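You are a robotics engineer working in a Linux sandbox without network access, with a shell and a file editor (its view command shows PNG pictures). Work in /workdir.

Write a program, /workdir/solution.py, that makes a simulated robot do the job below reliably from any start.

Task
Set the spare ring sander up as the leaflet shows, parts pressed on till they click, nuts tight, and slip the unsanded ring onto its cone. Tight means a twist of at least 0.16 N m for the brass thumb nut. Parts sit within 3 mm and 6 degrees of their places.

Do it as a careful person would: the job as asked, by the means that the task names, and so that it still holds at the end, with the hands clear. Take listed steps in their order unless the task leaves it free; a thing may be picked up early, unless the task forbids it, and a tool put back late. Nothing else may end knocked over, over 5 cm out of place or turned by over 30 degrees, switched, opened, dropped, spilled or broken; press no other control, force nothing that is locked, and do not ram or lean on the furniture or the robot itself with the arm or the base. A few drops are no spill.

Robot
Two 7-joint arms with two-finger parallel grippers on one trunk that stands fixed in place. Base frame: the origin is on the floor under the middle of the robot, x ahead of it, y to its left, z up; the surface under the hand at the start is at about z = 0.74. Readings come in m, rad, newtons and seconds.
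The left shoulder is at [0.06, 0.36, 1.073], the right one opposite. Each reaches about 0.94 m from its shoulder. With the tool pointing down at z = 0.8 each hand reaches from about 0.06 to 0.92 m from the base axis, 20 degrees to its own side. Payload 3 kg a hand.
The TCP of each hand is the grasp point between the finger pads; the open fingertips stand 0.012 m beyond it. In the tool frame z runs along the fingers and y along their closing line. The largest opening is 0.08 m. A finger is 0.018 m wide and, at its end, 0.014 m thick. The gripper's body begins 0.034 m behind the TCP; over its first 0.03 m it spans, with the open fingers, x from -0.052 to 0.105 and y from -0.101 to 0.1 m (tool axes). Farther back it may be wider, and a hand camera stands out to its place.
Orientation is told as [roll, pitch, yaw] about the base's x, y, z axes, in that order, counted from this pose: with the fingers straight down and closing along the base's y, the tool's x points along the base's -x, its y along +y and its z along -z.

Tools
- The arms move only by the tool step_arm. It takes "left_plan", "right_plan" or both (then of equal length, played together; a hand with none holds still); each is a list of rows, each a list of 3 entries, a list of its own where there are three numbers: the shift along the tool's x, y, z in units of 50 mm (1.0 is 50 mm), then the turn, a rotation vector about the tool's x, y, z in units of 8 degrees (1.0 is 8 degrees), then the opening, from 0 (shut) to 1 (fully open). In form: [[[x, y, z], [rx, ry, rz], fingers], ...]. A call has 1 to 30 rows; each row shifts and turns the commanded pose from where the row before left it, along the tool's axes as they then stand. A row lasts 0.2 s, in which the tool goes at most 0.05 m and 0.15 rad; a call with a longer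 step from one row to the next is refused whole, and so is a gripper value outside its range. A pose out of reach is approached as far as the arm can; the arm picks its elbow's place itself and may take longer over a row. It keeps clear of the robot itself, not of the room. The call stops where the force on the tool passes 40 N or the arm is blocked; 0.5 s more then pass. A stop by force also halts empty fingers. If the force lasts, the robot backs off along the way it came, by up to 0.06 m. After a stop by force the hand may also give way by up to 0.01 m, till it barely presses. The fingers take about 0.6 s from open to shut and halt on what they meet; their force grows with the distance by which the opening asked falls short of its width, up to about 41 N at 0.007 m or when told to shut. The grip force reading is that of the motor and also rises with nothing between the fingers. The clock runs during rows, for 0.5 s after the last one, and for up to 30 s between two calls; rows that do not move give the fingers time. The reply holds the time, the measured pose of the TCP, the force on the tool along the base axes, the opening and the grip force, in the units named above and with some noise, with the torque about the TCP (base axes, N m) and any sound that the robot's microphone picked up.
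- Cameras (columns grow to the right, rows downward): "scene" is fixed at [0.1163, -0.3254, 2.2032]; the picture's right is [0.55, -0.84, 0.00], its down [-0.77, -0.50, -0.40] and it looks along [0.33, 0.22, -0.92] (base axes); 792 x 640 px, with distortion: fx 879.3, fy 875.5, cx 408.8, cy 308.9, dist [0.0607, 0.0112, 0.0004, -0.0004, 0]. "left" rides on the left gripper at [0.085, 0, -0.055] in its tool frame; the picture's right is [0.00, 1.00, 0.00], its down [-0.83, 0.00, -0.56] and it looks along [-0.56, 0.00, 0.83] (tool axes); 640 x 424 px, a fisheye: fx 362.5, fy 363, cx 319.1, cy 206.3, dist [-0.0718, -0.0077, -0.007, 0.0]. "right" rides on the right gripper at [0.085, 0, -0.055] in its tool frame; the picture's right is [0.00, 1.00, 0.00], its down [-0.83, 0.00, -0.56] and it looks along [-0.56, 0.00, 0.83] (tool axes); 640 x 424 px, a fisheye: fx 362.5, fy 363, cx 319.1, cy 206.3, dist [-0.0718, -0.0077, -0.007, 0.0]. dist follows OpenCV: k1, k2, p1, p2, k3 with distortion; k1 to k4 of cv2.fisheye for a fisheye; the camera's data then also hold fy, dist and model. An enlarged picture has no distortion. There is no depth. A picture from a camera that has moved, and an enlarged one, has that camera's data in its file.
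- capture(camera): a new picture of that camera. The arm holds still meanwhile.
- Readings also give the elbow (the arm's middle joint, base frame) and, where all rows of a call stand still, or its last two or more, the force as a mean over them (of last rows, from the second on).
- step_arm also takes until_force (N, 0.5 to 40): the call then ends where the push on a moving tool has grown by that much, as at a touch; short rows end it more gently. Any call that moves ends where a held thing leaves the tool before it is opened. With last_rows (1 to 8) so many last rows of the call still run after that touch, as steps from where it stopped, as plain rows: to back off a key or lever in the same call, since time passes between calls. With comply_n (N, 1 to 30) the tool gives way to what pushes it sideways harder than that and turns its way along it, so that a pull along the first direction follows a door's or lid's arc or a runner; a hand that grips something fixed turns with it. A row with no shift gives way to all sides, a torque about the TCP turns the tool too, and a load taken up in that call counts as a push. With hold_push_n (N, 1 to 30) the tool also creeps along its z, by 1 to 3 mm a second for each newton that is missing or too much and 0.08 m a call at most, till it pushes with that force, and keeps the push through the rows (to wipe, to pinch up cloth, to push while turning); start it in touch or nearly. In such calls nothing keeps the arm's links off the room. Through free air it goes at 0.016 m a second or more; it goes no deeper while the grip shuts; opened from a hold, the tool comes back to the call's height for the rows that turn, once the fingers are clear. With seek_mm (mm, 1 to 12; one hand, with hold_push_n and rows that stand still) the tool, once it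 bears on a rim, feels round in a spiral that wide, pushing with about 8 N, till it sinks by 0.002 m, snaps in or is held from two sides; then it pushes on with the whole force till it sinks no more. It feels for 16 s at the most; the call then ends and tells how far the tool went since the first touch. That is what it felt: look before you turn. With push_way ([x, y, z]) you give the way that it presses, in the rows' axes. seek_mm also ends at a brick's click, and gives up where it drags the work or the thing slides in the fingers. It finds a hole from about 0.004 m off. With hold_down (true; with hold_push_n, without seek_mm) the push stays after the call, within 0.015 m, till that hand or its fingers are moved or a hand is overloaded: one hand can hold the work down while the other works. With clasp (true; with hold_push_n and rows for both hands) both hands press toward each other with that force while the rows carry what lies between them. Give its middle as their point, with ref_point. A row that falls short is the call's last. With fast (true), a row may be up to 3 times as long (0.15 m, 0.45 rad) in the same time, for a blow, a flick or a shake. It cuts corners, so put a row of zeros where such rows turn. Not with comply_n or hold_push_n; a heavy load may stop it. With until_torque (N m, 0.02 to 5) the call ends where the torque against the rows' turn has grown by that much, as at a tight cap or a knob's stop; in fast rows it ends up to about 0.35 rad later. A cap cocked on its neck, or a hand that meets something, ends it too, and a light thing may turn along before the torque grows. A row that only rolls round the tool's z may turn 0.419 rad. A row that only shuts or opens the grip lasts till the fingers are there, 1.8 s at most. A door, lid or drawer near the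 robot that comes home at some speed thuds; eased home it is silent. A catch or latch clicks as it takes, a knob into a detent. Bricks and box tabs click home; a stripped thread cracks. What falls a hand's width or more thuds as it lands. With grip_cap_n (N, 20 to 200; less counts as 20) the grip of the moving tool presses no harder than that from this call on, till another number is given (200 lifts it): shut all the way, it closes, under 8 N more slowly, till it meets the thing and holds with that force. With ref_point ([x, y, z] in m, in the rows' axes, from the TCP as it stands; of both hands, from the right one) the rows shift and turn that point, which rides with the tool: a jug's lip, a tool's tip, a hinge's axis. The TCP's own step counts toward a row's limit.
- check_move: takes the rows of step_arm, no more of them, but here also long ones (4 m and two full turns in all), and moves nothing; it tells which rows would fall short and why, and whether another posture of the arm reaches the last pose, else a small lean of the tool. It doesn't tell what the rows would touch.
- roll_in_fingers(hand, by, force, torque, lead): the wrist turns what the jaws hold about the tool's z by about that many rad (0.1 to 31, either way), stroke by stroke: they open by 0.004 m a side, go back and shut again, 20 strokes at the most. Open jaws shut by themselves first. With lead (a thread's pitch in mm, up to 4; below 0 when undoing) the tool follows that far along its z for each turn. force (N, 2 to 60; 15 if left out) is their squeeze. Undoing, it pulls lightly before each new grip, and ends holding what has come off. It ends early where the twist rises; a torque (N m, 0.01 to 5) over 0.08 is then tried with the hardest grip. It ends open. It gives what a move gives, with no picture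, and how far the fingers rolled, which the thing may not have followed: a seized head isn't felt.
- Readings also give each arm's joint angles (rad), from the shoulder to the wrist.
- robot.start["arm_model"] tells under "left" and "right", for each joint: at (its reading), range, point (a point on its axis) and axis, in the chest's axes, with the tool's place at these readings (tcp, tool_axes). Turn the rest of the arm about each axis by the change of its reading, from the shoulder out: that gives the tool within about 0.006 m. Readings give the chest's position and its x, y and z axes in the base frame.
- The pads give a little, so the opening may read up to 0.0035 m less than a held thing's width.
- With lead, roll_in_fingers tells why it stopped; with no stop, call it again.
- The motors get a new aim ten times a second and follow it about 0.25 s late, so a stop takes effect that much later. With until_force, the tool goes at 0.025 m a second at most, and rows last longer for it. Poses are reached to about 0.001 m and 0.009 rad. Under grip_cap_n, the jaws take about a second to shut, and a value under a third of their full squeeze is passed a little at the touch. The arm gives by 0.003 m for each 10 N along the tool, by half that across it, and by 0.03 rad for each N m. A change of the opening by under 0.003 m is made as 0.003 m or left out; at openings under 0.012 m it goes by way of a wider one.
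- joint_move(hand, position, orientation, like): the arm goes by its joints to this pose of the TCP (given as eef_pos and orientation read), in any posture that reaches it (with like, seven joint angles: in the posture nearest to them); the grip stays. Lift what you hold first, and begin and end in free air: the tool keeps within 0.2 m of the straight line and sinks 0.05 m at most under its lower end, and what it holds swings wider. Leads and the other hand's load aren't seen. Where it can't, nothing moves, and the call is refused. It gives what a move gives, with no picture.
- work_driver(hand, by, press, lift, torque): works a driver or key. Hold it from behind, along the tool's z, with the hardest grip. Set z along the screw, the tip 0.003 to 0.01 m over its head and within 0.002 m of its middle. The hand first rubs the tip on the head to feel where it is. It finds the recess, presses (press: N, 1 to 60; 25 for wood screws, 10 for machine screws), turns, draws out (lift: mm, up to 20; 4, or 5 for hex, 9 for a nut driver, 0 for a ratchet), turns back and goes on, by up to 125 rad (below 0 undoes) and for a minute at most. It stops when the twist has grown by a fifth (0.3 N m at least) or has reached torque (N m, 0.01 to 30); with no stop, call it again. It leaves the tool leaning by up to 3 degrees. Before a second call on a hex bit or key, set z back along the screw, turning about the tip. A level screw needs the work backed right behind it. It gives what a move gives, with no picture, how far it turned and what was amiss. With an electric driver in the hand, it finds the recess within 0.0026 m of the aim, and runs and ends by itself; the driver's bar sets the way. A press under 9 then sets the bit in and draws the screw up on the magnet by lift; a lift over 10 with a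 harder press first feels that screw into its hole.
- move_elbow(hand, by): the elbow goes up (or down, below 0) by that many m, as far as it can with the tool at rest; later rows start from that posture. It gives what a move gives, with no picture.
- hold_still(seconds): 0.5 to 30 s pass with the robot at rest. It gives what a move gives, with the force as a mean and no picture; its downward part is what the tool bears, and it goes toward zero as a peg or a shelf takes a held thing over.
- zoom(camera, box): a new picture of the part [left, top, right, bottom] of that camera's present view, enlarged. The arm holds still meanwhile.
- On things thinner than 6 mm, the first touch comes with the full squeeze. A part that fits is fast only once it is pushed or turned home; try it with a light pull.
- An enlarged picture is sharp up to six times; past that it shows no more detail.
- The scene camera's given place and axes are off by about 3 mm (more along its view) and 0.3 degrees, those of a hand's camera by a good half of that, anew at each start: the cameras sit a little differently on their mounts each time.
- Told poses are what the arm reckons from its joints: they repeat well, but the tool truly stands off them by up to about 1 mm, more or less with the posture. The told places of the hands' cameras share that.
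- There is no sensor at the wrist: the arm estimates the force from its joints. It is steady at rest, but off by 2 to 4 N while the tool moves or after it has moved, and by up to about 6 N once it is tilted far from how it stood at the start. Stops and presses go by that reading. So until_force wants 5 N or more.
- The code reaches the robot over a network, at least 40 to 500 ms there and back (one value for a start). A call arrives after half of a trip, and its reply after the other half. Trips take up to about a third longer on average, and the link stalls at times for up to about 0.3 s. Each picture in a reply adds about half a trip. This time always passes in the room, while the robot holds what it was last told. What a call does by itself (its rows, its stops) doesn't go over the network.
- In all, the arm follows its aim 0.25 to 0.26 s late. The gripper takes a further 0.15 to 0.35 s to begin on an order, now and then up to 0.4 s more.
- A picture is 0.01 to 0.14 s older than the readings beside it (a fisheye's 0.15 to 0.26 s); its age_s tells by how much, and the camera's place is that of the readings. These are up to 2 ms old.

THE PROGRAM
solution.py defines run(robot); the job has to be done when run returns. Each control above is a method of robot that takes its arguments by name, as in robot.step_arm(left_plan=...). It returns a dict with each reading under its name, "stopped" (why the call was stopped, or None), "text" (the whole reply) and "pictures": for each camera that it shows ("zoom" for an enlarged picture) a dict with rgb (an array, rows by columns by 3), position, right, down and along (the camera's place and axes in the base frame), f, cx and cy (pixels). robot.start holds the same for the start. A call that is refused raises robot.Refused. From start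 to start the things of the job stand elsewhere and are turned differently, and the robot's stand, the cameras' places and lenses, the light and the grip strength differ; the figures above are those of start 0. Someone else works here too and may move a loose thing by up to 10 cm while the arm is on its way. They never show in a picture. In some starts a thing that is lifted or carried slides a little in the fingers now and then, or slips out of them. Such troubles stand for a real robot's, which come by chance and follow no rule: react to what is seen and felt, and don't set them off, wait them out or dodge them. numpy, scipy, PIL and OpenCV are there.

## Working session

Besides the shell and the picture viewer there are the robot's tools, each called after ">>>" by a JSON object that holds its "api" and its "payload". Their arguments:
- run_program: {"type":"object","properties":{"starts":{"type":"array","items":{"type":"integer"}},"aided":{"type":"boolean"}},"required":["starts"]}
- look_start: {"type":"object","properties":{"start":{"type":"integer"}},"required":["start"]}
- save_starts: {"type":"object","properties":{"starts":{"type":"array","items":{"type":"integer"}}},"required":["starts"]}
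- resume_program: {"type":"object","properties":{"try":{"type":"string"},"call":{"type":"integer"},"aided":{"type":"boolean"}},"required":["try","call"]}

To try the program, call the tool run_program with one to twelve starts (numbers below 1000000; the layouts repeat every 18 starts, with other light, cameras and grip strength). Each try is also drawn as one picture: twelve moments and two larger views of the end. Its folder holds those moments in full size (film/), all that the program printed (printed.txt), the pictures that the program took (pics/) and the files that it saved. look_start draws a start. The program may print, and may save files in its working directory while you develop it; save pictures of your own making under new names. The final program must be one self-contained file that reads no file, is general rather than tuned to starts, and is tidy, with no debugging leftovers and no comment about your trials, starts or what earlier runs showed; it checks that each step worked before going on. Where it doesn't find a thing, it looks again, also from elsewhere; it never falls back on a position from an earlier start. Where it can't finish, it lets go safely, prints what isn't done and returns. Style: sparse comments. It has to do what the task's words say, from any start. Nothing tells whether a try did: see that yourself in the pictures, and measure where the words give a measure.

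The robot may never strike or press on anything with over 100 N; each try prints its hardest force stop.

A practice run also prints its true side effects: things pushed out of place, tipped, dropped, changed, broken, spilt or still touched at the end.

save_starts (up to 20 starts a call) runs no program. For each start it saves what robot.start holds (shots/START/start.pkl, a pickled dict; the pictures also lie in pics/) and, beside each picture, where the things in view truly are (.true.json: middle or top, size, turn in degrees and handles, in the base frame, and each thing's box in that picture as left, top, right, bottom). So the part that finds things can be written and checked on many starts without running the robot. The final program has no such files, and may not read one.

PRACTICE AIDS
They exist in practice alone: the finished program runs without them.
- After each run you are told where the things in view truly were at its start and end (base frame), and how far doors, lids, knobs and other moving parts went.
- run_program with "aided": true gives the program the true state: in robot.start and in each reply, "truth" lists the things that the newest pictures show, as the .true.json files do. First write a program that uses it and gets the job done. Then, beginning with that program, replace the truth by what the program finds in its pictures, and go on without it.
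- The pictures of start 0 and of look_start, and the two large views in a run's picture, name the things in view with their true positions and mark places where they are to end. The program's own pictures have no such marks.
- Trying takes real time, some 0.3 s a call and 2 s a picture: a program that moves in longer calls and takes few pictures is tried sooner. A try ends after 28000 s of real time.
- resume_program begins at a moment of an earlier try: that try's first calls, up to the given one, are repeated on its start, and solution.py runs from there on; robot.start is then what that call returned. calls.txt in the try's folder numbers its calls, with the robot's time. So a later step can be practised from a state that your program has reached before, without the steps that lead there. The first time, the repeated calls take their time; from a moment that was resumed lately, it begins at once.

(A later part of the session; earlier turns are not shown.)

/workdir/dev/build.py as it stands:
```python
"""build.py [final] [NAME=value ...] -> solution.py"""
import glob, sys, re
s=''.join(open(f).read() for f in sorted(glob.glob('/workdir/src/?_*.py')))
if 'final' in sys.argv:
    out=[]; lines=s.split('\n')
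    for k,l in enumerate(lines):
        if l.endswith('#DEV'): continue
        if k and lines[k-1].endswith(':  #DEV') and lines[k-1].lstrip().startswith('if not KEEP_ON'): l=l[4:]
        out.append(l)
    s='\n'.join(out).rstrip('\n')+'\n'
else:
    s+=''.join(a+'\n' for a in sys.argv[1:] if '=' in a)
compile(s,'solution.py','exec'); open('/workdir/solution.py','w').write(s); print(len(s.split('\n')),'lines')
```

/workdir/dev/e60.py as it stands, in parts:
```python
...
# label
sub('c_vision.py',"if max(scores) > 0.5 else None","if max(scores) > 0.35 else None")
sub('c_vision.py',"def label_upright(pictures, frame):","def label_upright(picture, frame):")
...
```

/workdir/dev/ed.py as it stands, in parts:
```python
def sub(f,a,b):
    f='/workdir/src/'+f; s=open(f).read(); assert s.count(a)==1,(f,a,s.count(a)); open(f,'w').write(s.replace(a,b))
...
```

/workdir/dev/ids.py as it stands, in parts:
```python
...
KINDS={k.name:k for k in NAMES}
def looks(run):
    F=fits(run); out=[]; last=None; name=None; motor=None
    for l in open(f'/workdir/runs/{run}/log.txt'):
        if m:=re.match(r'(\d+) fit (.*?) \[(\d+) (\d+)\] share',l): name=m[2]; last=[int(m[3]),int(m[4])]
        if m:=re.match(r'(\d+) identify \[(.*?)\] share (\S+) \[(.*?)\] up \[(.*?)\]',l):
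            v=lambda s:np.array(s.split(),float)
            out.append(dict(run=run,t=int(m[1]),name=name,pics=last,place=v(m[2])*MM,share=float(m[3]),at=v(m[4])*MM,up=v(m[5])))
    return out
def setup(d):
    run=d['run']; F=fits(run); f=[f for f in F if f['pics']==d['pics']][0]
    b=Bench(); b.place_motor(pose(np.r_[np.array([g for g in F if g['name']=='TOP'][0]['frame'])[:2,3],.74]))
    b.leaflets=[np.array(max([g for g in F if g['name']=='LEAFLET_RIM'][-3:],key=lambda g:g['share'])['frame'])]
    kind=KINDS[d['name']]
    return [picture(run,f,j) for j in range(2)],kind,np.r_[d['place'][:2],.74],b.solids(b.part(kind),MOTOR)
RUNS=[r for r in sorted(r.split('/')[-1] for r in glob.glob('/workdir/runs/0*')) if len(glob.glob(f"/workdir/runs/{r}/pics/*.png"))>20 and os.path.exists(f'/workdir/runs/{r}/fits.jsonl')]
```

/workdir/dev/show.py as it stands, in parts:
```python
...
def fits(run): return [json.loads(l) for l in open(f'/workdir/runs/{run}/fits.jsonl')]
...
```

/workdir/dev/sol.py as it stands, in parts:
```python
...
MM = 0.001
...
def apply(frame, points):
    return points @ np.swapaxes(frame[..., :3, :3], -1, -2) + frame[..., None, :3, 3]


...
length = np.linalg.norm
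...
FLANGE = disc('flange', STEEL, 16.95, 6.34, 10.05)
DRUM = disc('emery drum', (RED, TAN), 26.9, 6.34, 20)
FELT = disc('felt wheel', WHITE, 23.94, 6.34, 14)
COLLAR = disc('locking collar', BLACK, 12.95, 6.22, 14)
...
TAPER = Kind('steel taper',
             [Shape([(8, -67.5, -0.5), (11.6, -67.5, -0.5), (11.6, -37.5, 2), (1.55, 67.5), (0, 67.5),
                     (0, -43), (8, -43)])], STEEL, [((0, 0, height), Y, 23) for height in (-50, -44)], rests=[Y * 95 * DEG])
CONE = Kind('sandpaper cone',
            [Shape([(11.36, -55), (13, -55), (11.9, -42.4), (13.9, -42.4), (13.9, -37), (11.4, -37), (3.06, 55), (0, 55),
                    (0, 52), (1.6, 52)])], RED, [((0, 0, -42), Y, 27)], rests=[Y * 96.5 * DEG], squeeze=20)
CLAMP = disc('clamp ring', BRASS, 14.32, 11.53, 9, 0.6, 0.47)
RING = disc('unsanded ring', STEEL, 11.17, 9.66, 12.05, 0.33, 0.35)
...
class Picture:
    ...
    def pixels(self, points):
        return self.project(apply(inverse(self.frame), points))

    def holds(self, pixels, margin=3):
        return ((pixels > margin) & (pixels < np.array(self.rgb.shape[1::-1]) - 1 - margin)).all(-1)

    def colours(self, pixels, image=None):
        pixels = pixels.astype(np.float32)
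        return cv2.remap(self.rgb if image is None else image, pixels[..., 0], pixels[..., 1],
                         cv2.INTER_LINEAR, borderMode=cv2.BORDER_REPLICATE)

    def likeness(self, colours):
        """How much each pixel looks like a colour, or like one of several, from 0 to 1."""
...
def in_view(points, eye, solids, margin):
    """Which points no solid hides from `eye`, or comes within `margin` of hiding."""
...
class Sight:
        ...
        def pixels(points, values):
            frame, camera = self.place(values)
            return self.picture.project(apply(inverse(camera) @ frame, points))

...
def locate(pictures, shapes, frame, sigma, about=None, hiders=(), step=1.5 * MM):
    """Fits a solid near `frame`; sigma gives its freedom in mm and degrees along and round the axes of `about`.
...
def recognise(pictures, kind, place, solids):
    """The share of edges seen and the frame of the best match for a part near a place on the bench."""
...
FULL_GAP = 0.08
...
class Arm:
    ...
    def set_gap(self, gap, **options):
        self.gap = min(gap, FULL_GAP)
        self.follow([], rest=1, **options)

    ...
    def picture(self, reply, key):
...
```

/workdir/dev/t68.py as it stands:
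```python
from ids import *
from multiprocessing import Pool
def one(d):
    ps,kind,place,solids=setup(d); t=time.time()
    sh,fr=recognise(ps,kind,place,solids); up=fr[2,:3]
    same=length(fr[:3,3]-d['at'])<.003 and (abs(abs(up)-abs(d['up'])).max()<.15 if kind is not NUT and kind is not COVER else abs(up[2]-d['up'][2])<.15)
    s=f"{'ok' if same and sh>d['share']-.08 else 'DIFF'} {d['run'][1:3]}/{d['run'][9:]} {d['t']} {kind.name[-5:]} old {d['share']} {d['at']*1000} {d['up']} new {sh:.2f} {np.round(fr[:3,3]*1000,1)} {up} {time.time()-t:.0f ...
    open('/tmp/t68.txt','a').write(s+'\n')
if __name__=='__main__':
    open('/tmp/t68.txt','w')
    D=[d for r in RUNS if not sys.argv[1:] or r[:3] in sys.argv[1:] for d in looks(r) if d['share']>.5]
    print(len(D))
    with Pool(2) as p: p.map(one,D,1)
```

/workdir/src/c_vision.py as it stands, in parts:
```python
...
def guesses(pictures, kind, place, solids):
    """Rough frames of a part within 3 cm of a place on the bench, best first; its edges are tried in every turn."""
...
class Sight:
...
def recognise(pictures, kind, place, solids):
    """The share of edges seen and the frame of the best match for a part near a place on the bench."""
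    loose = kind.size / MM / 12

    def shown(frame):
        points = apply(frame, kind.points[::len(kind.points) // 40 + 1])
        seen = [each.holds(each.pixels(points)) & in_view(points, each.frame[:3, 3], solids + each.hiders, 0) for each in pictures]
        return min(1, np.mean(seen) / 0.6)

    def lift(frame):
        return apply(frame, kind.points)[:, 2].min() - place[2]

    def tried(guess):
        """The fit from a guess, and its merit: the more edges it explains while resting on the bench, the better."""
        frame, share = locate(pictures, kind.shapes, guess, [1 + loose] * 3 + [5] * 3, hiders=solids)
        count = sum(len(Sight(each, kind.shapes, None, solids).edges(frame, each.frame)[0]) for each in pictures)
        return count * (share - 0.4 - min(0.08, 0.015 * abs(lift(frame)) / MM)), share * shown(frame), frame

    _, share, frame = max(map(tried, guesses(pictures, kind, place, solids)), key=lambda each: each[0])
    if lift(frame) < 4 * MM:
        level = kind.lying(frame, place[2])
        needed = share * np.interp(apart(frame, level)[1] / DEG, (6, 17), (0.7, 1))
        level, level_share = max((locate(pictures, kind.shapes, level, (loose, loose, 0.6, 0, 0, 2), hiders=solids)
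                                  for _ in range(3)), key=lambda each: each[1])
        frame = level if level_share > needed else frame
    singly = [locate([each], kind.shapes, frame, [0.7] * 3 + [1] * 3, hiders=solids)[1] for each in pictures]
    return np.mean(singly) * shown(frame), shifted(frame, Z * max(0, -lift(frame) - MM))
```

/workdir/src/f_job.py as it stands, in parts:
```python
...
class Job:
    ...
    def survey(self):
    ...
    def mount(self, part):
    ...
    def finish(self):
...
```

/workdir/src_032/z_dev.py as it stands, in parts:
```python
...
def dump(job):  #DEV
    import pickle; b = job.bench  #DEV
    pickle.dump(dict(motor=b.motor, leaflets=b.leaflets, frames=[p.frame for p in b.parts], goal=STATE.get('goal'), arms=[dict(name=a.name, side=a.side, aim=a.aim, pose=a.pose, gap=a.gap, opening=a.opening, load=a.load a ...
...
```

```bash
cd /workdir; cat src/b_models.py
```

```text
# ---------------------------------------------------------------- the things

BOTH = (-1, 1)
ALONG_Y = turn(-X * np.pi / 2)
AXIS = dict(at=(0, 0, 88), axes=ALONG_Y)

# The motor's frame lies on the bench under its middle; the long shaft points along +y.
STUDS = [Shape([(0, 162), (2.95, 162), (2.95, 217, -0.8), (0, 217)], at=(0, 36.5 * s, 0)) for s in BOTH]
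TOP = [block((-25, -57, 140), (25, 57, 162), 1, 1),
       Shape([(0, 162), (3, 162), (3, 168.4, 0.8), (0, 168.4, 0.8)], (13.5, 20.3)),
       *(block((-3, 7.5 * s, 161), (3, 12.6 * s, 162.2)) for s in BOTH), *STUDS]
HUBS = Shape([(0, -94.7), (26.4, -94.7, 1.5), (26.4, 94.7, 1.5), (0, 94.7)], **AXIS)
SHAFT = [HUBS, Shape([(0, 94.7), (11, 94.7), (11, 111), (5.96, 111), (5.96, 183, -2), (0, 183)], **AXIS)]
STUB = [HUBS, Shape([(0, -121), (8, -121, -1.25), (8, -94.7), (0, -94.7)], **AXIS)]
BRACKETS = [block((64 * s, 73 * t - 195, 0), corner, 0.5, 0.5) for s in BOTH for t in BOTH
            for corner in ((58 * s, 52 * t - 195, 8), (39.5 * s, 79 * t - 195, 8))]
CASING = [Shape([(0, -88), (27, -88), (46, -81), (58, -70), (65, -55), (65, 55), (58, 70), (46, 81), (27, 88), (0, 88)],
                seen=False, **AXIS),
          *(Shape([(0, -69), (9, -69), (9, 69), (0, 69)], at=(51 * s, 0, 88 + 51 * t), axes=ALONG_Y, seen=False)
            for s in BOTH for t in BOTH),
          block((-55, -50, 0), (55, 50, 40), seen=False), block((-68.5, -26, 70), (-60, 26, 106), seen=False),
          block((-63.6, -58.2, 0), (63.6, 58.2, 8.4), 2, 2), block((55, -27, 62), (91.4, 27, 116), 3, 3)]
MOTOR = [*CASING, *TOP, *SHAFT, STUB[1], *BRACKETS]
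RACK = [block((-212.5, -412, 0), (-137.5, 350, 8)),
        *(block((-175 - x, y - half, 8), (-175 + x, y + half, 14)) for x, y, half in (
            (22, 305, 14.5), (18, 245, 9.5), (21, 180, 11.5), (18, 120, 9.5), (16, 55, 11.5), (14.5, -27, 13),
            (12, -119, 4), (16.5, -192, 6), (12, -260, 4), (17, -325, 9), (14, -380, 10.5)))]
# The wall, and the end of the bench where another job stands.
KEEP_OFF = [block((290, -900, 0), (400, 1200, 900)), block((-400, 555, 0), (-80, 1200, 25)),
            block((-80, 555, 0), (90, 1200, 140)), block((80, 535, 0), (290, 1200, 275))]

# A leaflet's frame lies in the middle of its front foot.
LEAFLET = [block((54, -225, -40), (107, 225, 277), axes=turn(Y * 27 * DEG)), block((50, -225, 0), (300, 225, 90))]
LEAFLET_RIM = [Lines([(135, -210, 265), (0, -210, 0), (0, 210, 0), (135, 210, 265)])]

HAND = [block((22, -13, -80), (110, 13, -45)), block((-22, -101, -64), (22, 101, -34)),
        block((-32, -101, -107), (32, 101, -64)), block((-52, -16, -77), (-22, 16, -41)),
        block((-25, -88, -147), (25, 88, -110)), Shape([(0, -160), (44, -160), (44, -107), (0, -107)])]
PAD = [block((-9, 0, -5), (9, 14.5, 12))]
FINGER = [*PAD, block((-10.5, 10, -34), (10.5, 26, -20)),
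          block((-10.5, 5.6, -22), (10.5, 19.6, -5), axes=turn(X * 31 * DEG))]


def finger_frames(gap):
    return [pose(Y * gap / 2), pose(-Y * gap / 2, turn(Z * np.pi))]


def pad_lines(gap):
    chains = [[(8.78, 2, 10.4), (8.78, 13.8, 10.4)], [(8.78, 2, -4.83), (8.78, 9, -4.83)],
              [(8.78, 9.47, 9.9), (8.78, 9.47, -4.3)], [(8.78, 14.35, 9.7), (8.78, 14.35, -4.1)],
              [(-8.78, 2, -4.83), (-8.78, 6.5, -4.83)]]
    return [Lines(*((chain + Y * gap / MM / 2) * (1, s, 1) for chain in chains for s in BOTH))]


PALM = [*itertools.product((-12, -4, 4, 12), range(-92, 93, 8), [-34]), *((x, 0, -45) for x in range(32, 105, 8))]
HAND_SKIN = np.r_[skin(HAND[:2], 11 * MM), np.array(PALM) * MM, skin(HAND[2:], 16 * MM)]
HAND_SKIN = HAND_SKIN[distance(HAND, np.eye(4), HAND_SKIN + Z * 0.5 * MM) > -0.1 * MM]
PAD_SKIN, FINGER_SKIN = skin(PAD, 4 * MM), skin(FINGER[1:], 8 * MM)
FINGER_ROOM = np.r_[np.full(len(PAD_SKIN), 1.0 * MM), np.full(len(FINGER_SKIN), 2 * MM)]
HAND_ROOM = np.r_[FINGER_ROOM, FINGER_ROOM, np.full(len(HAND_SKIN), 4 * MM)]
SPARE = 10 * MM
PAD_FACE = np.array([(x, 0, z) for x in np.linspace(-8, 8, 9) for z in np.linspace(-4, 10, 8)]) * MM
PAD_CORNERS = np.array([(9 * s * MM, 14 * t * MM, 12 * MM, 1) for s in BOTH for t in BOTH])
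HAND_CORNERS = np.array([(x, y, shape.high[2], 1) for shape in HAND[:4]
                         for x in (shape.low[0], shape.high[0]) for y in (shape.low[1], shape.high[1])])


def hand_points(gap):
    return np.vstack([*(apply(frame, np.r_[PAD_SKIN, FINGER_SKIN]) for frame in finger_frames(gap)), HAND_SKIN])


# Colours against the bench's wood: log brightness, log red/green, log blue/green; then their spreads.
BLACK = (-0.1, -0.23, 0.19), (0.45, 0.08, 0.1)
GREY = (0.68, -0.225, 0.16), (0.35, 0.06, 0.07)
SHADED = (-0.05, -0.23, 0.15), (0.4, 0.04, 0.05)
STEEL = (0.7, -0.18, 0.12), (0.6, 0.09, 0.1)
WHITE = (0.88, -0.18, 0.1), (0.35, 0.07, 0.08)
RED = (-0.08, 0.33, 0.11), (0.5, 0.12, 0.12)
TAN = (0.7, -0.1, -0.07), (0.3, 0.06, 0.08)
BRASS = (0.1, 0.0, -0.7), (0.9, 0.25, 0.3)
BLUE = (0.35, -0.38, 0.21), (0.4, 0.07, 0.08)
GREEN = (0.45, -0.28, 0.12), (0.45, 0.045, 0.06)

SPINS = [Z * angle * DEG for angle in range(0, 360, 15)]
HALF_TURNS = [Z * 0, Z * np.pi]
FLAT, ON_EDGE, ON_SIDE, UPSET = Z * 0, Y * np.pi / 2, X * np.pi / 2, X * np.pi


class Kind:
    """A sort of part. `holds` are (middle, closing axis, width) in mm, `twins` the turns that leave it alike,
    `rests` the turns in which it can lie, the handiest first; turned by `reverse` it fits as well; set down
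    tilted by any of `rocks` degrees, it still comes to rest."""

    def __init__(self, name, shapes, colour, holds, twins=SPINS, rests=(ON_EDGE, FLAT), reverse=None, squeeze=200,
                 rocks=()):
        self.name, self.shapes, self.colour, self.reverse, self.squeeze = name, shapes, colour, reverse, squeeze
        self.rocks = [0, *(s * rock for rock in rocks for s in BOTH)]
        self.points = skin(shapes, 6 * MM)
        self.twins = pose(axes=turn(twins))
        self.round = twins is SPINS
        self.rests, self.size = turn(rests), length(self.points, axis=1).max()
        tilts = (78, 90, 96, 106, 117) if self.size > 0.05 else range(0, 181 if reverse is None else 91, 15)
        self.postures = []
        for axes in turn(np.outer(tilts, Y) * DEG) if self.round else self.rests:
            count = 1 + int((20 + 400 * self.size) * length(axes[:2, 2])) if self.round else 36
            span = 2 * np.pi / (1 if self.round else len(twins))
            self.postures += list(turn(np.outer(np.arange(count) * span / count, Z)) @ axes)
        found = []
        for middle, closing, width in holds:
            level = np.c_[np.cross(closing, np.roll(closing, 1)), closing, np.roll(closing, 1)]
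            axes = turn(np.arange(0, 360, 5)[:, None] * DEG * closing) @ level
            grips = np.vstack([pose((middle - axes @ (side, 0, depth)) * MM, axes)
                               for side in (0, 4, -4, 7, -7) for depth in (2.5, 6, 8.5, 10)])
            gaps = [distance(shapes, np.eye(4), apply(grips, PAD_FACE + Y * s * width / 2 * MM), 2 * MM) for s in BOTH]
            touch = np.clip(1 - np.array(gaps) / (1.5 * MM), 0, 1).mean(2).min(0)
            found.append((grips, np.full(len(grips), width * MM), touch))
        grips, widths, touch = (np.concatenate(each) for each in zip(*found))
        for width in set(widths):
            touch[widths == width] /= touch[widths == width].max()
        firm = touch > 0.35
        self.grips, self.widths, self.costs = grips[firm], widths[firm], 3 * (1 - touch[firm]) ** 2

    def standing(self, axes, place):
        return pose(place - Z * (self.points @ axes[2]).min(), axes)

    def lying(self, frame, level):
        """The frame in which it comes to rest on the bench from this one."""
        ups = np.vstack([self.twins[:, :3, :3] @ rest[2] for rest in self.rests]) @ frame[:3, :3].T
        if self.round:
            ups = np.array([rest[2, 2] * frame[:3, 2] + length(rest[2, :2]) * unit(across(Z, frame[:3, 2]))
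                            for rest in self.rests])
        return self.standing(turn(swing(ups[ups[:, 2].argmax()], Z)) @ frame[:3, :3], np.r_[frame[:2, 3], level])

    def set_down(self, rest, place):
        """The frames in which it may be let go to lie in that rest, and their costs."""
        twins = turn(HALF_TURNS if self.round else [FLAT])
        options = [(self.standing(turn(Z * yaw * DEG) @ rest @ turn(Y * rock * DEG) @ twin, place), 0.035 * abs(rock))
                   for rock in self.rocks for twin in twins for yaw in range(0, 360, 30)]
        return (np.array(each) for each in zip(*options))


def disc(name, colour, radius, bore, width, *bevels):
    holds = [((0, 0, 0), Y, 2 * radius), *(((radius - 6, 0, 0), Z * s, width) for s in BOTH)]
    kind = Kind(name, [tube(radius, bore, width, *bevels)], colour, holds, reverse=UPSET, rocks=[7])
    kind.costs += 2 * (kind.widths < kind.widths.max())
    return kind


CAPACITOR = Kind('capacitor', [block((-13, -20, -16), (13, 20, 16), 1.5, 1.5, 1.5)], BLACK,
                 [(middle, closing * s, width) for s in BOTH for middle, closing, width in (
                     ((0, 0, 0), X, 26), ((0, 0, 7), X, 26), ((0, 0, 0), Z, 32), ((-5, 0, 0), Z, 32), ((0, 0, 0), Y, 40),
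                     *(((6.5 * t, 0, 13 * u), Y, 40) for t in BOTH for u in BOTH),
                     *(((0, 14 * t, 13), X, 26) for t in BOTH))],
                 [FLAT], (FLAT, ON_EDGE, -ON_EDGE, ON_SIDE, -ON_SIDE, UPSET), reverse=Z * np.pi,
                 rocks=[10])
COVER = Kind('capacitor cover',
             [Shape([(9.8, -21), (12.3, -21), (12.3, 21, 7), (-60, 21), (-60, 18.5), (9.8, 18.5, 4.5)], (11.1, 41.7)),
              Lines(*(circle((0, 36.5 * s, 21), 3.7) for s in BOTH))], (GREY, SHADED),
             [(middle, closing * s, width) for s in BOTH for middle, closing, width in (
                 ((0, 0, 6), X, 46.8), ((0, 0, -8), X, 46.8), *(((0, 32 * t, 6 * u - 3), X, 46.8) for t in BOTH for u in BOTH),
                 *(((15 * t, 45.5 * u, 0), Z, 42) for t in BOTH for u in BOTH))],
             HALF_TURNS, (FLAT, ON_SIDE, -ON_SIDE, ON_EDGE, -ON_EDGE, UPSET))
COVER.costs += 3 * (np.abs(COVER.grips[:, 1, 3]) > 15 * MM)
NUT = Kind('thumb nut', [Shape([(3.3, -8), (5.3, -8), (5.3, -1.3), (12, -1.3), (12, 8, -0.62), (3.3, 8, -0.85)])],
           BRASS, [((0, 0, 3), Y, 24), ((0, 0, 0), Y, 24)], rests=(FLAT, ON_EDGE / 2, ON_EDGE, UPSET), rocks=(7, 15))
FLANGE = disc('flange', STEEL, 16.95, 6.34, 10.05)
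DRUM = disc('emery drum', (RED, TAN), 26.9, 6.34, 20)
FELT = disc('felt wheel', WHITE, 23.94, 6.34, 14)
COLLAR = disc('locking collar', BLACK, 12.95, 6.22, 14)
PAN = Kind('dust pan',
           [Shape([(-120, -18), (11, -18, 5), (11, 18, 0.8), (8.2, 18, 0.8), (8.2, -15.5, 3), (-120, -15.5)], (44, 59))],
           BLUE, [(middle, closing * s, 2.8) for s in BOTH for t in BOTH
                  for middle, closing in (((53.6 * t, 0, 8), X), ((0, 68.6 * t, 8), Y))], HALF_TURNS, [FLAT])
TAPER = Kind('steel taper',
             [Shape([(8, -67.5, -0.5), (11.6, -67.5, -0.5), (11.6, -37.5, 2), (1.55, 67.5), (0, 67.5),
                     (0, -43), (8, -43)])], STEEL, [((0, 0, height), Y, 23) for height in (-50, -44)], rests=[Y * 95 * DEG])
CONE = Kind('sandpaper cone',
            [Shape([(11.36, -55), (13, -55), (11.9, -42.4), (13.9, -42.4), (13.9, -37), (11.4, -37), (3.06, 55), (0, 55),
                    (0, 52), (1.6, 52)])], RED, [((0, 0, -42), Y, 27)], rests=[Y * 96.5 * DEG], squeeze=20)
CLAMP = disc('clamp ring', BRASS, 14.32, 11.53, 9, 0.6, 0.47)
RING = disc('unsanded ring', STEEL, 11.17, 9.66, 12.05, 0.33, 0.35)


class Seat:
    """Where a part goes, in the motor's frame and in mm: it enters along -`way` over the last `depth`, and a click
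    fit stops `detent` short till it is pressed. `site` is what it is aimed at, `pocket` its place in the rack,
    `fork` the opening that bears on its back, `aside` the side from which it has to come."""

    def __init__(self, kind, middle, way, depth, site, pocket=None, detent=0, fork=None, aside=(0, 0, 0)):
        self.kind, self.way, self.depth, self.site, self.detent = kind, way, depth * MM, site, detent * MM
        self.frame = pose(np.array(middle) * MM, turn(swing(Z, way)))
        self.pocket = pocket and pose(np.array((-175, *pocket)) * MM, self.frame[:3, :3])
        self.fork, self.aside = fork, np.array(aside) * MM


SEATS = [Seat(CAPACITOR, (0, 0, 178), Z, 6.3, TOP, detent=5, fork=0),
         Seat(COVER, (0, 0, 183), Z, 54.5, TOP),
         Seat(NUT, (0, 36.5, 218), Z, 7, STUDS),
         Seat(NUT, (0, -36.5, 218), Z, 7, STUDS),
         Seat(FLANGE, (0, 116, 88), Y, 72, SHAFT, (245, 24.8), fork=16),
         Seat(DRUM, (0, 131, 88), Y, 62, SHAFT, (305, 34.6), fork=16),
         Seat(FELT, (0, 148, 88), Y, 42, SHAFT, (180, 31.7), fork=16),
         Seat(FLANGE, (0, 160, 88), Y, 28, SHAFT, (120, 24.8), fork=16),
         Seat(COLLAR, (0, 174, 88), Y, 16, SHAFT, (55, 21), detent=1.5, fork=14),
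         Seat(PAN, (0, -195, 18), Z, 8.3, BRACKETS, aside=(0, -16, 0)),
         Seat(TAPER, (0, -166, 88), -Y, 22.3, STUB, (-77.5, 19.6), detent=2, fork=0),
         Seat(CONE, (0, -189, 88), -Y, 99.5, STUB, (-230, 21), detent=1.5, fork=0),
         Seat(CLAMP, (0, -156.5, 88), -Y, 92, STUB, (-325, 22), detent=2, fork=24),
         Seat(RING, (0, -176.5, 88), -Y, 73.5, STUB, (-380, 19), fork=20)]
```

```bash
cd /workdir/dev; export OMP_NUM_THREADS=1 OPENBLAS_NUM_THREADS=1; python build.py "KEEP_ON=False" >/dev/null; S=560 python show.py 034_start7 189 191 128 130 2>&1 | tail -2; cat tool.py | grep -n "def sheet" -A6
```

```text
21:def sheet(ims, cols, out='/tmp/m.png', scale=1):
22-    ims=[cv2.resize(i,None,fx=scale,fy=scale,interpolation=cv2.INTER_AREA) if scale!=1 else i for i in ims]
23-    h=max(i.shape[0] for i in ims)+3; w=max(i.shape[1] for i in ims)+3
24-    W=np.zeros((h*((len(ims)+cols-1)//cols),w*cols,3),np.uint8)
25-    for k,i in enumerate(ims): W[k//cols*h:k//cols*h+i.shape[0],k%cols*w:k%cols*w+i.shape[1]]=i
26-    cv2.imwrite(out,W[:,:,::-1])
27-def crop(p,im,c,r,size=480):
```

View /tmp/m.png

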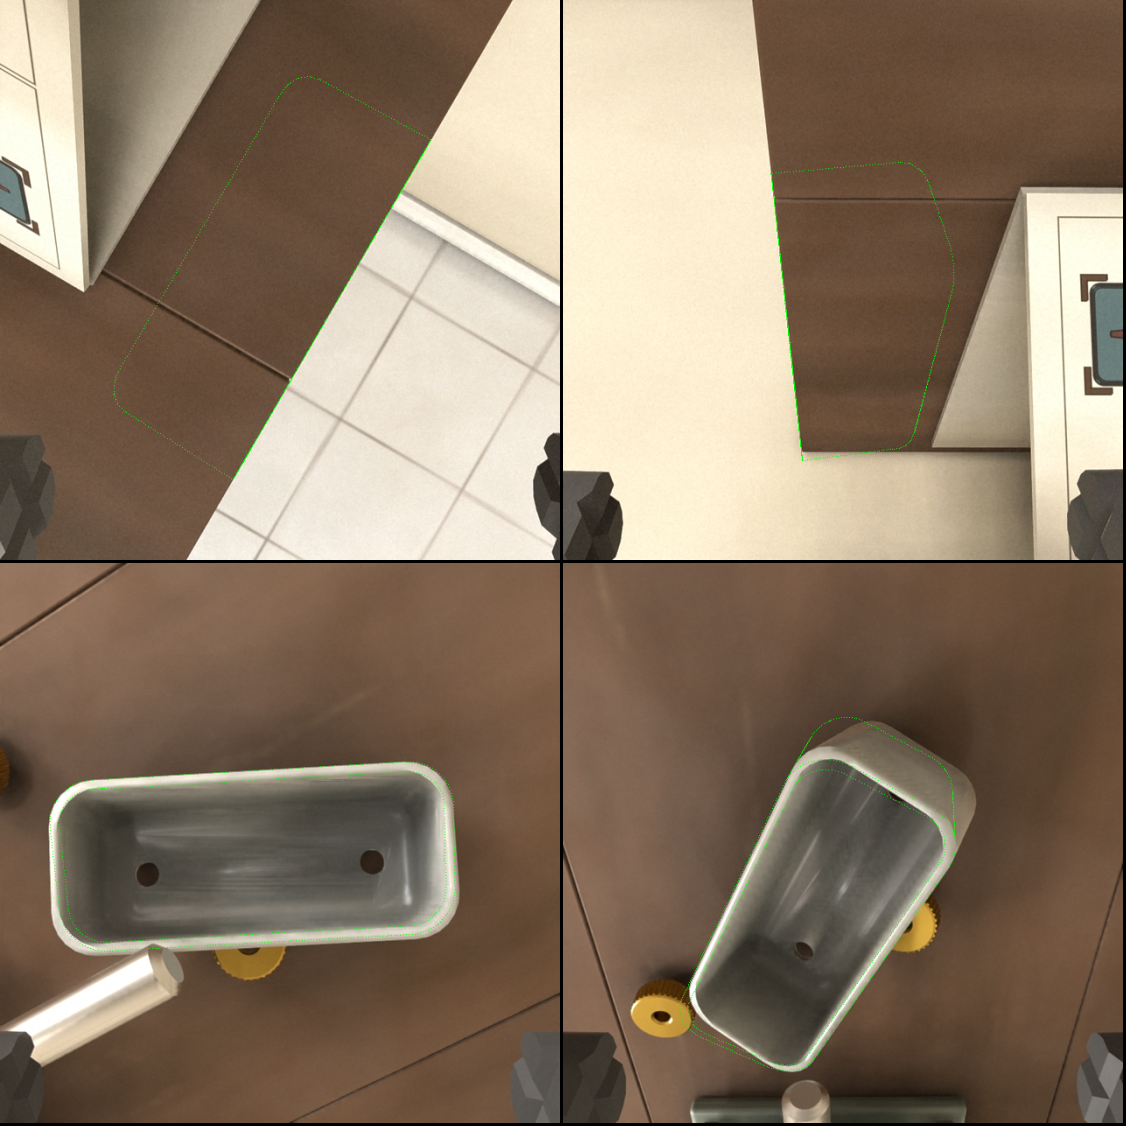

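```bash
cd /workdir/dev; export OMP_NUM_THREADS=1 OPENBLAS_NUM_THREADS=1; sed -n 1,45p ../src/z_dev.py | cut -c1-220; head -c 600 ../runs/034_start7/fits.jsonl; echo; cat > t69.py <<'E'
from ids import *
from multiprocessing import Pool
def tone(ps,kind,frame,solids):
    points=apply(frame,kind.points[::len(kind.points)//40+1]); vals=[]
    for p in ps:
        px=p.pixels(points); ok=p.holds(px)&in_view(points,p.frame[:3,3],solids+p.hiders,0)
        vals.append(p.colours(px[None],p.likeness(kind.colour))[0][ok].mean() if ok.any() else np.nan)
    return vals
def one(run):
    out=[]
    try:
        F=fits(run)
        for d in looks(run):
            if d['share']<.5: continue
            ps,kind,place,solids=setup(d)
            fs=[f for f in F if f['pics']==d['pics']]
            f=min(fs,key=lambda f:length(np.array(f['frame'])[:3,3]-d['at']))
            out.append((kind.name,d['share'],*tone(ps,kind,np.array(f['frame']),solids),run,d['t'],*np.round(d['at']*1000)))
    except Exception as e: print(run,repr(e)[:80])
    return out
if __name__=='__main__':
    with Pool(2) as p: R=sum(p.map(one,RUNS,1),[])
    import pickle; pickle.dump(R,open('/tmp/t69.pkl','wb'))
    for name in sorted({r[0] for r in R}):
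        rs=sorted([r for r in R if r[0]==name],key=lambda r:np.nanmean(r[2:4]))
        print(name,len(rs),'pct',np.round(np.percentile([np.nanmean(r[2:4]) for r in rs],(5,25,50,95)),2))
        for r in rs[:9]: print('   ',r[1],np.round(r[2:4],2),*r[4:])
E
timeout 560 python t69.py 2>&1 | tail -70
```

```text
import os, time, traceback  #DEV
LIMIT = 7000  #DEV
KEEP_ON, SKIP, T0, STATE = True, (), time.time(), dict(t=0, truth=[], pic=0)  #DEV
NAMES = dict(zip((CAPACITOR, COVER, NUT, FLANGE, DRUM, FELT, COLLAR, PAN, TAPER, CONE, CLAMP, RING), ('black capacitor', 'capacitor cover', 'brass thumb nut', 'steel flange', 'emery drum', 'hard felt wheel', 'black locki
def text(x):  #DEV
    if isinstance(x, (list, tuple, np.ndarray)): return '[' + ' '.join(text(e) for e in x) + ']'  #DEV
    return (f'{x:.2f}' if abs(x) < 10 else f'{x:.1f}') if isinstance(x, (float, np.floating)) else str(x)  #DEV
def log(*words, to='log.txt'):  #DEV
    if STATE['t']: open(to, 'a').write(f"{STATE['t']:.0f} " + ' '.join(text(w) for w in words) + '\n')  #DEV
def describe(h):  #DEV
    lean = swing(-Z, h[:3, 2]); yaw = turn_of(turn(-lean) @ h[:3, :3] @ DOWN)[2]; t = h[:3, :3].T @ lean  #DEV
    return f'{yaw/DEG:.0f}/{t[1]/DEG:.0f}' + (f'/{t[0]/DEG:.0f}' if abs(t[0]) > .02 else '')  #DEV
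def trace(arm, reply):  #DEV
    STATE['t'], STATE['truth'] = reply['time_s'], reply.get('truth', STATE['truth'])  #DEV
    STATE['pic'] += STATE['t'] > 0  #DEV
    if time.time() - T0 > LIMIT: raise SystemExit('dev time limit')  #DEV
    extra = [l for l in reply['text'].splitlines() if not l.startswith(('left_', 'right_', 'chest', 'time_s', 'stops so far', 'truth')) and 'until_force' not in l]  #DEV
    log(STATE['pic'], arm.name[0], arm.pose[:3, 3] / MM, describe(arm.pose), 'F', arm.force, 'op', arm.opening / MM, 'q', reply[arm.name + '_joint angles'], 'room', posture(arm.side, arm.pose)[2], 'elbow', (posture(arm.s
    if any('heard' in l for l in extra): log('HEARD', [l for l in extra if 'heard' in l])  #DEV
    if reply.get('stopped') and 'as much as was asked' not in reply['stopped']: log('STOPPED', reply['stopped'][:150])  #DEV
def trace_picture(arm, reply, picture):  #DEV
    STATE['truth'] = reply.get('truth', []); STATE['pic'] += 1; picture.number = STATE['pic']  #DEV
    log(STATE['pic'], 'picture', to='calls.log')  #DEV
def audit(pictures, shapes, frame, six, share, sigma):  #DEV
    if not STATE['t']: return  #DEV
    kind = next((k for k in NAMES if k.shapes is shapes), None)  #DEV
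    name = kind.name if kind else next(k for k, v in globals().items() if v is shapes)  #DEV
    true = [np.array(t['centre']) - frame[:3, 3] for t in STATE['truth'] if kind and t['name'] == NAMES[kind]]  #DEV
    numbers = [p.number for p in pictures]  #DEV
    log('fit', name, numbers, 'share', share, 'moved', six[:3] / MM, six[3:] / DEG, *(('true-est', min(true, key=length) / MM) if true else ('at', frame[:3, 3] / MM, turn_of(frame)[2] / DEG)))  #DEV
    import json; open('fits.jsonl', 'a').write(json.dumps(dict(name=name, pics=numbers, share=share, sigma=list(map(float, sigma)), frame=frame.tolist(), cams=[p.frame.tolist() for p in pictures], hiders=[[f.tolist() for
def hopeless(part, trouble):  #DEV
    part.troubles = getattr(part, 'troubles', 0) + 1  #DEV
    return KEEP_ON and ('no grip' in str(trouble) or 'not found' in str(trouble) or part.troubles >= 3)  #DEV
def skipped(part):  #DEV
    return part.kind.name in SKIP  #DEV
def dump(job):  #DEV
    import pickle; b = job.bench  #DEV
    pickle.dump(dict(motor=b.motor, leaflets=b.leaflets, frames=[p.frame for p in b.parts], goal=STATE.get('goal'), arms=[dict(name=a.name, side=a.side, aim=a.aim, pose=a.pose, gap=a.gap, opening=a.opening, load=a.load a
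def hand_solids(hand, gap): return [(HAND[1:2], hand), *((FINGER, hand @ frame) for frame in finger_frames(gap))]  #DEV
{"name": "MOTOR", "pics": [11, 13, 24], "share": 0.6544783711433411, "sigma": [15.0, 15.0, 1.0, 0.0, 0.0, 4.0], "frame": [[0.999999901606821, 0.00044360607319638383, 0.0, 0.7365244468457466], [-0.00044360607319638383, 0.999999901606821, 0.0, 0.049427630976501956], [0.0, 0.0, 0.9999999999999999, 0.7400982386698479], [0.0, 0.0, 0.0, 1.0]], "cams": [[[-0.0017450710624679476, 0.987375385113431, 0.15838814223006453, 0.5810584722499408], [0.9999937636441869, 0.001236717157533142, 0.0033080513005016706, 0.3594868453096447], [0.0030704070937621107, 0.15839292724985057, -0.9873713856485321, 1.221090554
capacitor 63 pct [0.43 0.54 0.58 0.67]
    0.59 [0.05 0.15] 029_start70 175 585.0 252.0 761.0
    0.76 [0.3  0.43] 029_start74 510 875.0 152.0 752.0
    0.88 [0.38 0.42] 032_start87 142 508.0 437.0 753.0
    0.64 [0.51 0.34] 029_start74 188 878.0 146.0 760.0
    0.81 [0.51 0.36] 029_start74 205 880.0 146.0 752.0
    0.86 [0.47 0.41] 029_start67 170 800.0 249.0 759.0
    0.81 [0.52 0.37] 029_start74 437 880.0 145.0 752.0
    0.84 [0.43 0.47] 032_start83 84 812.0 233.0 752.0
    0.77 [0.43 0.47] 028_start6 95 682.0 210.0 752.0
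capacitor cover 85 pct [0.08 0.7  0.78 0.87]
    0.63 [0.01 0.01] 034_start7 814 627.0 265.0 764.0
    0.53 [0.02 0.01] 032_start88 955 428.0 131.0 765.0
    0.72 [0.01 0.03] 034_start7 748 667.0 227.0 764.0
    0.74 [0.06 0.07] 034_start7 580 876.0 -566.0 766.0
    0.74 [0.07 0.07] 034_start7 607 884.0 -566.0 765.0
    0.53 [0.07 0.15] 032_start88 316 903.0 -666.0 764.0
    0.5 [0.16 0.43] 032_start88 3066 751.0 -692.0 786.0
    0.51 [0.8  0.15] 033_start6 316 787.0 267.0 761.0
    0.53 [0.62 0.43] 032_start88 940 911.0 266.0 761.0
dust pan 41 pct [0.39 0.47 0.53 0.6 ]
    0.51 [0.44 0.19] 032_start87 54 734.0 -507.0 758.0
    0.93 [0.39 0.38] 032_start84 77 750.0 -516.0 758.0
    0.98 [0.45 0.34] 029_start69 54 734.0 -508.0 757.0
    0.75 [0.36 0.5 ] 028_start6 80 763.0 -341.0 758.0
    0.89 [0.51 0.38] 032_start83 68 663.0 -420.0 758.0
    0.95 [0.46 0.45] 032_start86 53 659.0 -504.0 758.0
    0.95 [0.43 0.5 ] 029_start77 56 625.0 -516.0 757.0
    0.93 [0.41 0.52] 033_start6 76 763.0 -342.0 757.0
    0.96 [0.47 0.46] 032_start85 85 728.0 -539.0 758.0
steel taper 1 pct [0.63 0.63 0.63 0.63]
    0.64 [0.7  0.56] 034_start7 1102 506.0 58.0 749.0
thumb nut 114 pct [0.64 0.77 0.8  0.86]
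    0.92 [0.84 0.24] 029_start69 1702 818.0 185.0 747.0
    0.9 [0.53 0.65] 028_start6 520 439.0 176.0 748.0
    0.91 [0.88 0.33] 033_start6 122 628.0 447.0 748.0
    0.91 [0.77 0.45] 032_start87 611 822.0 189.0 748.0
    0.9 [0.84 0.44] 029_start68 134 381.0 192.0 748.0
    0.91 [0.51 0.77] 027_start5 424 661.0 189.0 749.0
    0.87 [0.69 0.6 ] 032_start81 786 795.0 173.0 747.0
    0.89 [0.82 0.49] 028_start0 337 429.0 156.0 752.0
    0.84 [0.67 0.71] 029_start76 133 906.0 151.0 748.0
```

```bash
cd /workdir/dev; export OMP_NUM_THREADS=1 OPENBLAS_NUM_THREADS=1; cat > t70.py <<'E'
from t69 import *
def one2(run):
    out=[]; seen=set()
    for f in fits(run):
        k=KINDS.get(f['name'])
        if k in (FLANGE,DRUM,FELT,COLLAR,TAPER,CONE,CLAMP,RING) and f['sigma']==[3,3,.5,0,0,3] and k not in seen:
            seen.add(k); out.append((k.name,tone([picture(run,f,0)],k,np.array(f['frame']),[])[0]))
    return out
if __name__=='__main__':
    with Pool(2) as p: R=sum(p.map(one2,[r for r in RUNS if r[:3] in ('029','032')],1),[])
    for name in sorted({r[0] for r in R}): print(name,np.round(np.percentile([r[1] for r in R if r[0]==name],(0,10,50,100)),2))
E
python t70.py 2>&1 | tail
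cat > t71.py <<'E'
from ids import *
for d in looks('034_start7'):
    if d['t'] in (324,442,792,850):
        ps,kind,place,solids=setup(d); loose=kind.size/MM/12
        sh,fr=recognise(ps,kind,place,solids); print(d['t'],round(sh,2),fr[:3,3]*1000,fr[2,:3])
        for k in range(3):
            fr,sh=locate(ps,kind.shapes,fr,[1+loose]*3+[5+3*k]*3,hiders=solids); print('    ',round(sh,2),fr[:3,3]*1000,fr[2,:3])
E
python t71.py
```

```text
clamp ring [0.45 0.49 0.53 0.62]
emery drum [0.16 0.16 0.19 0.29]
felt wheel [0.23 0.29 0.39 0.69]
flange [0.23 0.24 0.27 0.33]
locking collar [0.22 0.25 0.33 0.36]
sandpaper cone [0.65 0.67 0.74 0.86]
steel taper [0.39 0.48 0.56 0.65]
unsanded ring [0.32 0.33 0.39 0.49]
324 0.58 [738.46 250.25 764.23] [-0.14 -0.   -0.99]
     0.66 [740.72 248.87 767.6 ] [-0.3   0.01 -0.95]
     0.73 [741.96 248.63 767.1 ] [-0.36  0.01 -0.93]
     0.74 [741.96 248.63 767.12] [-0.36  0.01 -0.93]
442 0.69 [736.8  250.9  767.67] [-0.99  0.   -0.14]
     0.67 [736.63 250.52 767.52] [-0.99  0.01 -0.14]
     0.68 [736.74 250.73 767.53] [-0.99  0.01 -0.14]
     0.68 [736.71 250.68 767.56] [-0.99  0.01 -0.14]
792 0.47 [738.44 247.45 764.47] [-1.  0. -0.]
     0.58 [741.85 247.33 763.49] [-0.99  0.   -0.14]
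     0.58 [741.87 247.34 763.45] [-0.99  0.   -0.15]
     0.57 [741.87 247.34 763.45] [-0.99  0.   -0.15]
850 0.51 [739.69 248.72 764.94] [-0.2   0.01 -0.98]
     0.56 [742.37 248.62 764.17] [-0.32 -0.01 -0.95]
     0.56 [742.42 248.62 764.1 ] [-0.32 -0.01 -0.95]
     0.56 [742.42 248.62 764.11] [-0.32 -0.01 -0.95]
```

```bash
cd /workdir/dev; export OMP_NUM_THREADS=1 OPENBLAS_NUM_THREADS=1; cp -r ../src ../src_034; python - <<'E'
from ed import *
sub('c_vision.py','''    loose = kind.size / MM / 12

    def shown(frame):
        points = apply(frame, kind.points[::len(kind.points) // 40 + 1])
        seen = [each.holds(each.pixels(points)) & in_view(points, each.frame[:3, 3], solids + each.hiders, 0) for each in pictures]
        return min(1, np.mean(seen) / 0.6)
''','''    loose, likenesses = kind.size / MM / 12, [each.likeness(kind.colour) for each in pictures]

    def shown(frame):
        """1 if the pictures show enough of that place, and show it in the part's colour; else less."""
        points = apply(frame, kind.points[::len(kind.points) // 40 + 1])
        seen = [each.holds(each.pixels(points)) & in_view(points, each.frame[:3, 3], solids + each.hiders, 0) for each in pictures]
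        alike = np.vstack([each.colours(each.pixels(points[None]), likeness) for each, likeness in zip(pictures, likenesses)])
        return min(1, np.mean(seen) / 0.6) * np.interp((alike * seen).sum() / (np.sum(seen) + 1), (0.08, 0.2), (0.6, 1))
''')
sub('c_vision.py','''        return count * (share - 0.4 - min(0.08, 0.015 * abs(lift(frame)) / MM)), share * shown(frame), frame

    _, share, frame = max(map(tried, guesses(pictures, kind, place, solids)), key=lambda each: each[0])
''','''        return count * (share - 0.4 - min(0.08, 0.015 * abs(lift(frame)) / MM)), share * shown(frame), frame

    def refined(found):
        for _ in range(2):
            found = max(found, tried(found[2]), key=lambda each: each[0])
        return found

    fits = sorted(map(tried, guesses(pictures, kind, place, solids)), key=lambda each: -each[0])
    _, share, frame = max(map(refined, fits[:3]), key=lambda each: each[0])
''')
E
python build.py "KEEP_ON=False" > /dev/null; cat > t71.py <<'E'
from ids import *
for d in looks('034_start7'):
    if d['t'] in (324,442,792,850,580,748,814,1102):
        ps,kind,place,solids=setup(d); t=time.time()
        sh,fr=recognise(ps,kind,place,solids); print(d['t'],d['share'],'>',round(sh,2),fr[:3,3]*1000,fr[2,:3],round(time.time()-t))
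E
python t71.py
```

```text
324 0.59 > 0.77 [741.95 248.63 767.11] [-0.36  0.01 -0.93] 15
442 0.54 > 0.67 [736.7  250.66 767.51] [-0.99  0.01 -0.14] 16
580 0.74 > 0.59 [ 852.33 -562.58  797.55] [-0.11  0.99 -0.1 ] 14
748 0.72 > 0.42 [667.2  171.74 763.34] [-1.  0.  0.] 16
792 0.48 > 0.62 [741.68 248.77 768.35] [-0.28 -0.    0.96] 15
814 0.63 > 0.37 [627.11 302.47 794.07] [-0. -1.  0.] 15
850 0.61 > 0.62 [741.25 249.49 769.5 ] [0.92 0.02 0.39] 15
1102 0.64 > 0.66 [505.55  57.42 748.48] [-1.    0.   -0.09] 9
```

```bash
cd /workdir/dev; export OMP_NUM_THREADS=1 OPENBLAS_NUM_THREADS=1; grep -n "" ../runs/034_start7/calls.txt | awk '$0 ~ /26[0-9]\.|27[0-9]\./' | cut -c1-140 | head; cat > x8.py <<'E'


def run(robot):
    job = Job(robot)
    for arm in job.arms: arm.set_gap(FULL_GAP)
    job.survey()
    first = job.bench.parts[0]
    first.done, first.placed, first.fast, first.frame = True, True, False, job.bench.motor @ first.seat.frame
    job.bench.parts[1].hint = np.array((0.72, 0.27, 0.85))
    for part in job.bench.parts[1:4]: job.mount(part)
    job.finish()
    print([p.done for p in job.bench.parts[:4]])
E
cat build.py; (timeout 560 python t68.py 032 > /tmp/t68.out 2>&1; grep -c ^ok /tmp/t68.txt; grep -v ^ok /tmp/t68.txt | cut -c1-200)
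```

```text
106:106 260.4 s step_arm
107:107 262.2 s step_arm
108:108 263.5 s step_arm
109:109 264.9 s step_arm
110:110 268.4 s step_arm
111:111 270.6 s step_arm
112:112 270.7 s capture
113:113 273.5 s step_arm
114:114 273.6 s zoom
115:115 277.7 s step_arm
"""build.py [final] [NAME=value ...] -> solution.py"""
import glob, sys, re
s=''.join(open(f).read() for f in sorted(glob.glob('/workdir/src/?_*.py')))
if 'final' in sys.argv:
    out=[]; lines=s.split('\n')
    for k,l in enumerate(lines):
        if l.endswith('#DEV'): continue
        if k and lines[k-1].endswith(':  #DEV') and lines[k-1].lstrip().startswith('if not KEEP_ON'): l=l[4:]
        out.append(l)
    s='\n'.join(out).rstrip('\n')+'\n'
else:
    s+=''.join(a+'\n' for a in sys.argv[1:] if '=' in a)
compile(s,'solution.py','exec'); open('/workdir/solution.py','w').write(s); print(len(s.split('\n')),'lines')
89
DIFF 32/88 121 cover old 0.56 [864.5 355.8 763.1] [-1.  0.  0.] new 0.94 [867.4 352.5 760.8] [-0.  0.  1.] 14s
DIFF 32/88 290 cover old 0.51 [896.  495.6 768.4] [0.96 0.05 0.26] new 0.56 [864.5 498.6 808.2] [-0.03  1.   -0.06] 14s
DIFF 32/88 316 cover old 0.53 [ 903.4 -665.5  764.4] [ 0.99  0.02 -0.16] new 0.39 [ 931.1 -670.6  794.2] [-0.    1.    0.04] 15s
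DIFF 32/88 759 cover old 0.79 [947.8 148.1 766.6] [ 0.01 -0.    1.  ] new 0.79 [947.9 148.  761. ] [ 0. -0. -1.] 16s
DIFF 32/88 955 cover old 0.53 [428.3 130.8 764.9] [1.   0.   0.06] new 0.31 [428.4 126.3 763.9] [1. 0. 0.] 16s
DIFF 32/88 1050 cover old 0.8 [930.9 267.5 765.9] [0.02 0.   1.  ] new 0.79 [930.5 267.6 761. ] [ 0. -0. -1.] 16s
DIFF 32/88 3181 cover old 0.74 [442.5   -7.86 761.  ] [-0.  0.  1.] new 0.71 [441.8  -8.9 760.1] [ 0.  0. -1.] 14s
DIFF 32/88 4814 cover old 0.87 [397.4 -57.6 765.6] [-0.01 -0.    1.  ] new 0.72 [397.4 -57.8 760.9] [ 0. -0. -1.] 15s
DIFF 32/88 5041 cover old 0.77 [390.9 -43.7 765.9] [-0.02 -0.    1.  ] new 0.68 [391.  -43.5 760.8] [ 0.  0. -1.] 13s
DIFF 32/88 5255 cover old 0.85 [433.3 -59.2 765.3] [0. 0. 1.] new 0.83 [433.2 -59.2 760.1] [ 0. -0. -1.] 15s
```

```bash
cd /workdir/dev; export OMP_NUM_THREADS=1 OPENBLAS_NUM_THREADS=1; cat /tmp/t68.out | tail -3; wc -l /tmp/t68.txt; pgrep -af "t68|t69" | head -3; grep -n "refined" ../src/c_vision.py; timeout 400 python mock.py 7 2>&1 | tail -4 | cut -c1-200; python build.py "KEEP_ON=True" "LIMIT=2500"; cat x8.py >> ../solution.py; tail -12 ../solution.py
```

```text
99
99 /tmp/t68.txt
305:    def refined(found):
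311:    _, share, frame = max(map(refined, fits[:3]), key=lambda each: each[0])
7 done [1, 1, 1, 1, 1, 1, 1, 1, 1, 1, 1, 1, 1, 1] sim 929 calls 277 pics 92 cpu 61
1907 lines


def run(robot):
    job = Job(robot)
    for arm in job.arms: arm.set_gap(FULL_GAP)
    job.survey()
    first = job.bench.parts[0]
    first.done, first.placed, first.fast, first.frame = True, True, False, job.bench.motor @ first.seat.frame
    job.bench.parts[1].hint = np.array((0.72, 0.27, 0.85))
    for part in job.bench.parts[1:4]: job.mount(part)
    job.finish()
    print([p.done for p in job.bench.parts[:4]])
```

>>> {"api": "resume_program", "payload": {"try": "034_start7", "call": 111, "aided": true}}

```text
start 7: the program crashed; ended at 271 s after 0 calls; force stops 0; side effects: none; picture: runs/035_start7/film.png
truly, at the start (base frame, m): blue dust pan middle [0.651, -0.475, 0.758], turned -164.0 degrees; unsanded ring middle [0.562, -0.33, 0.759], turned 90.0 degrees; steel flange middle [0.562, 0.17, 0.765], turned -90.0 degrees; emery drum middle [0.562, 0.355, 0.774], turned -90.0 degrees; hard felt wheel middle [0.562, 0.23, 0.772], turned -90.0 degrees; steel flange middle [0.562, 0.295, 0.765], turned -90.0 degrees; capacitor cover middle [0.735, 0.466, 0.761], turned -140.0 degrees; steel taper middle [0.562, -0.027, 0.76], turned -118.0 degrees; sandpaper cone middle [0.562, -0.18, 0.761], turned 90.0 degrees; brass clamp ring middle [0.562, -0.275, 0.762], turned -180.0 degrees; black locking collar middle [0.562, 0.105, 0.761], turned 0.0 degrees; black capacitor middle [0.823, 0.303, 0.753], turned -154.0 degrees; brass thumb nut middle [0.738, 0.311, 0.748], turned -46.0 degrees; brass thumb nut middle [0.673, 0.182, 0.748], turned -178.0 degrees
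truly, at the end (base frame, m): blue dust pan middle [0.651, -0.475, 0.758], turned -164.0 degrees; unsanded ring middle [0.562, -0.33, 0.759], turned 90.0 degrees; steel flange middle [0.562, 0.17, 0.765], turned -90.0 degrees; emery drum middle [0.562, 0.355, 0.774], turned -90.0 degrees; hard felt wheel middle [0.562, 0.23, 0.772], turned -90.0 degrees; steel flange middle [0.562, 0.295, 0.765], turned -90.0 degrees; capacitor cover middle [0.741, 0.248, 0.768], turned -117.0 degrees; steel taper middle [0.562, -0.027, 0.76], turned -118.0 degrees; sandpaper cone middle [0.562, -0.18, 0.761], turned 90.0 degrees; brass clamp ring middle [0.562, -0.275, 0.762], turned -180.0 degrees; black locking collar middle [0.562, 0.105, 0.761], turned 0.0 degrees; black capacitor middle [0.737, 0.05, 0.919], turned 90.0 degrees; brass thumb nut middle [0.769, 0.229, 0.75], turned -128.0 degrees; brass thumb nut middle [0.673, 0.182, 0.748], turned -178.0 degrees; largest turquoise ring middle [0.612, 0.598, 0.746], turned -66.0 degrees; large plain band middle [0.552, 0.624, 0.745], turned -50.0 degrees
Traceback (most recent call last):
  File "solution.py", line 1910, in run
    job = Job(robot)
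  File "solution.py", line 1358, in __init__
    self.arms = [Arm(robot, 'right'), Arm(robot, 'left')]  # the one at work comes first
                 ~~~^^^^^^^^^^^^^^^^
  File "solution.py", line 813, in __init__
    self.shoulder, self.lens = SHOULDER * (1, self.side, 1), Picture(robot.start['pictures'][name])
                                                                     ~~~~~~~~~~~~~~~~~~~~~~~^^^^^^
KeyError: 'right'
```

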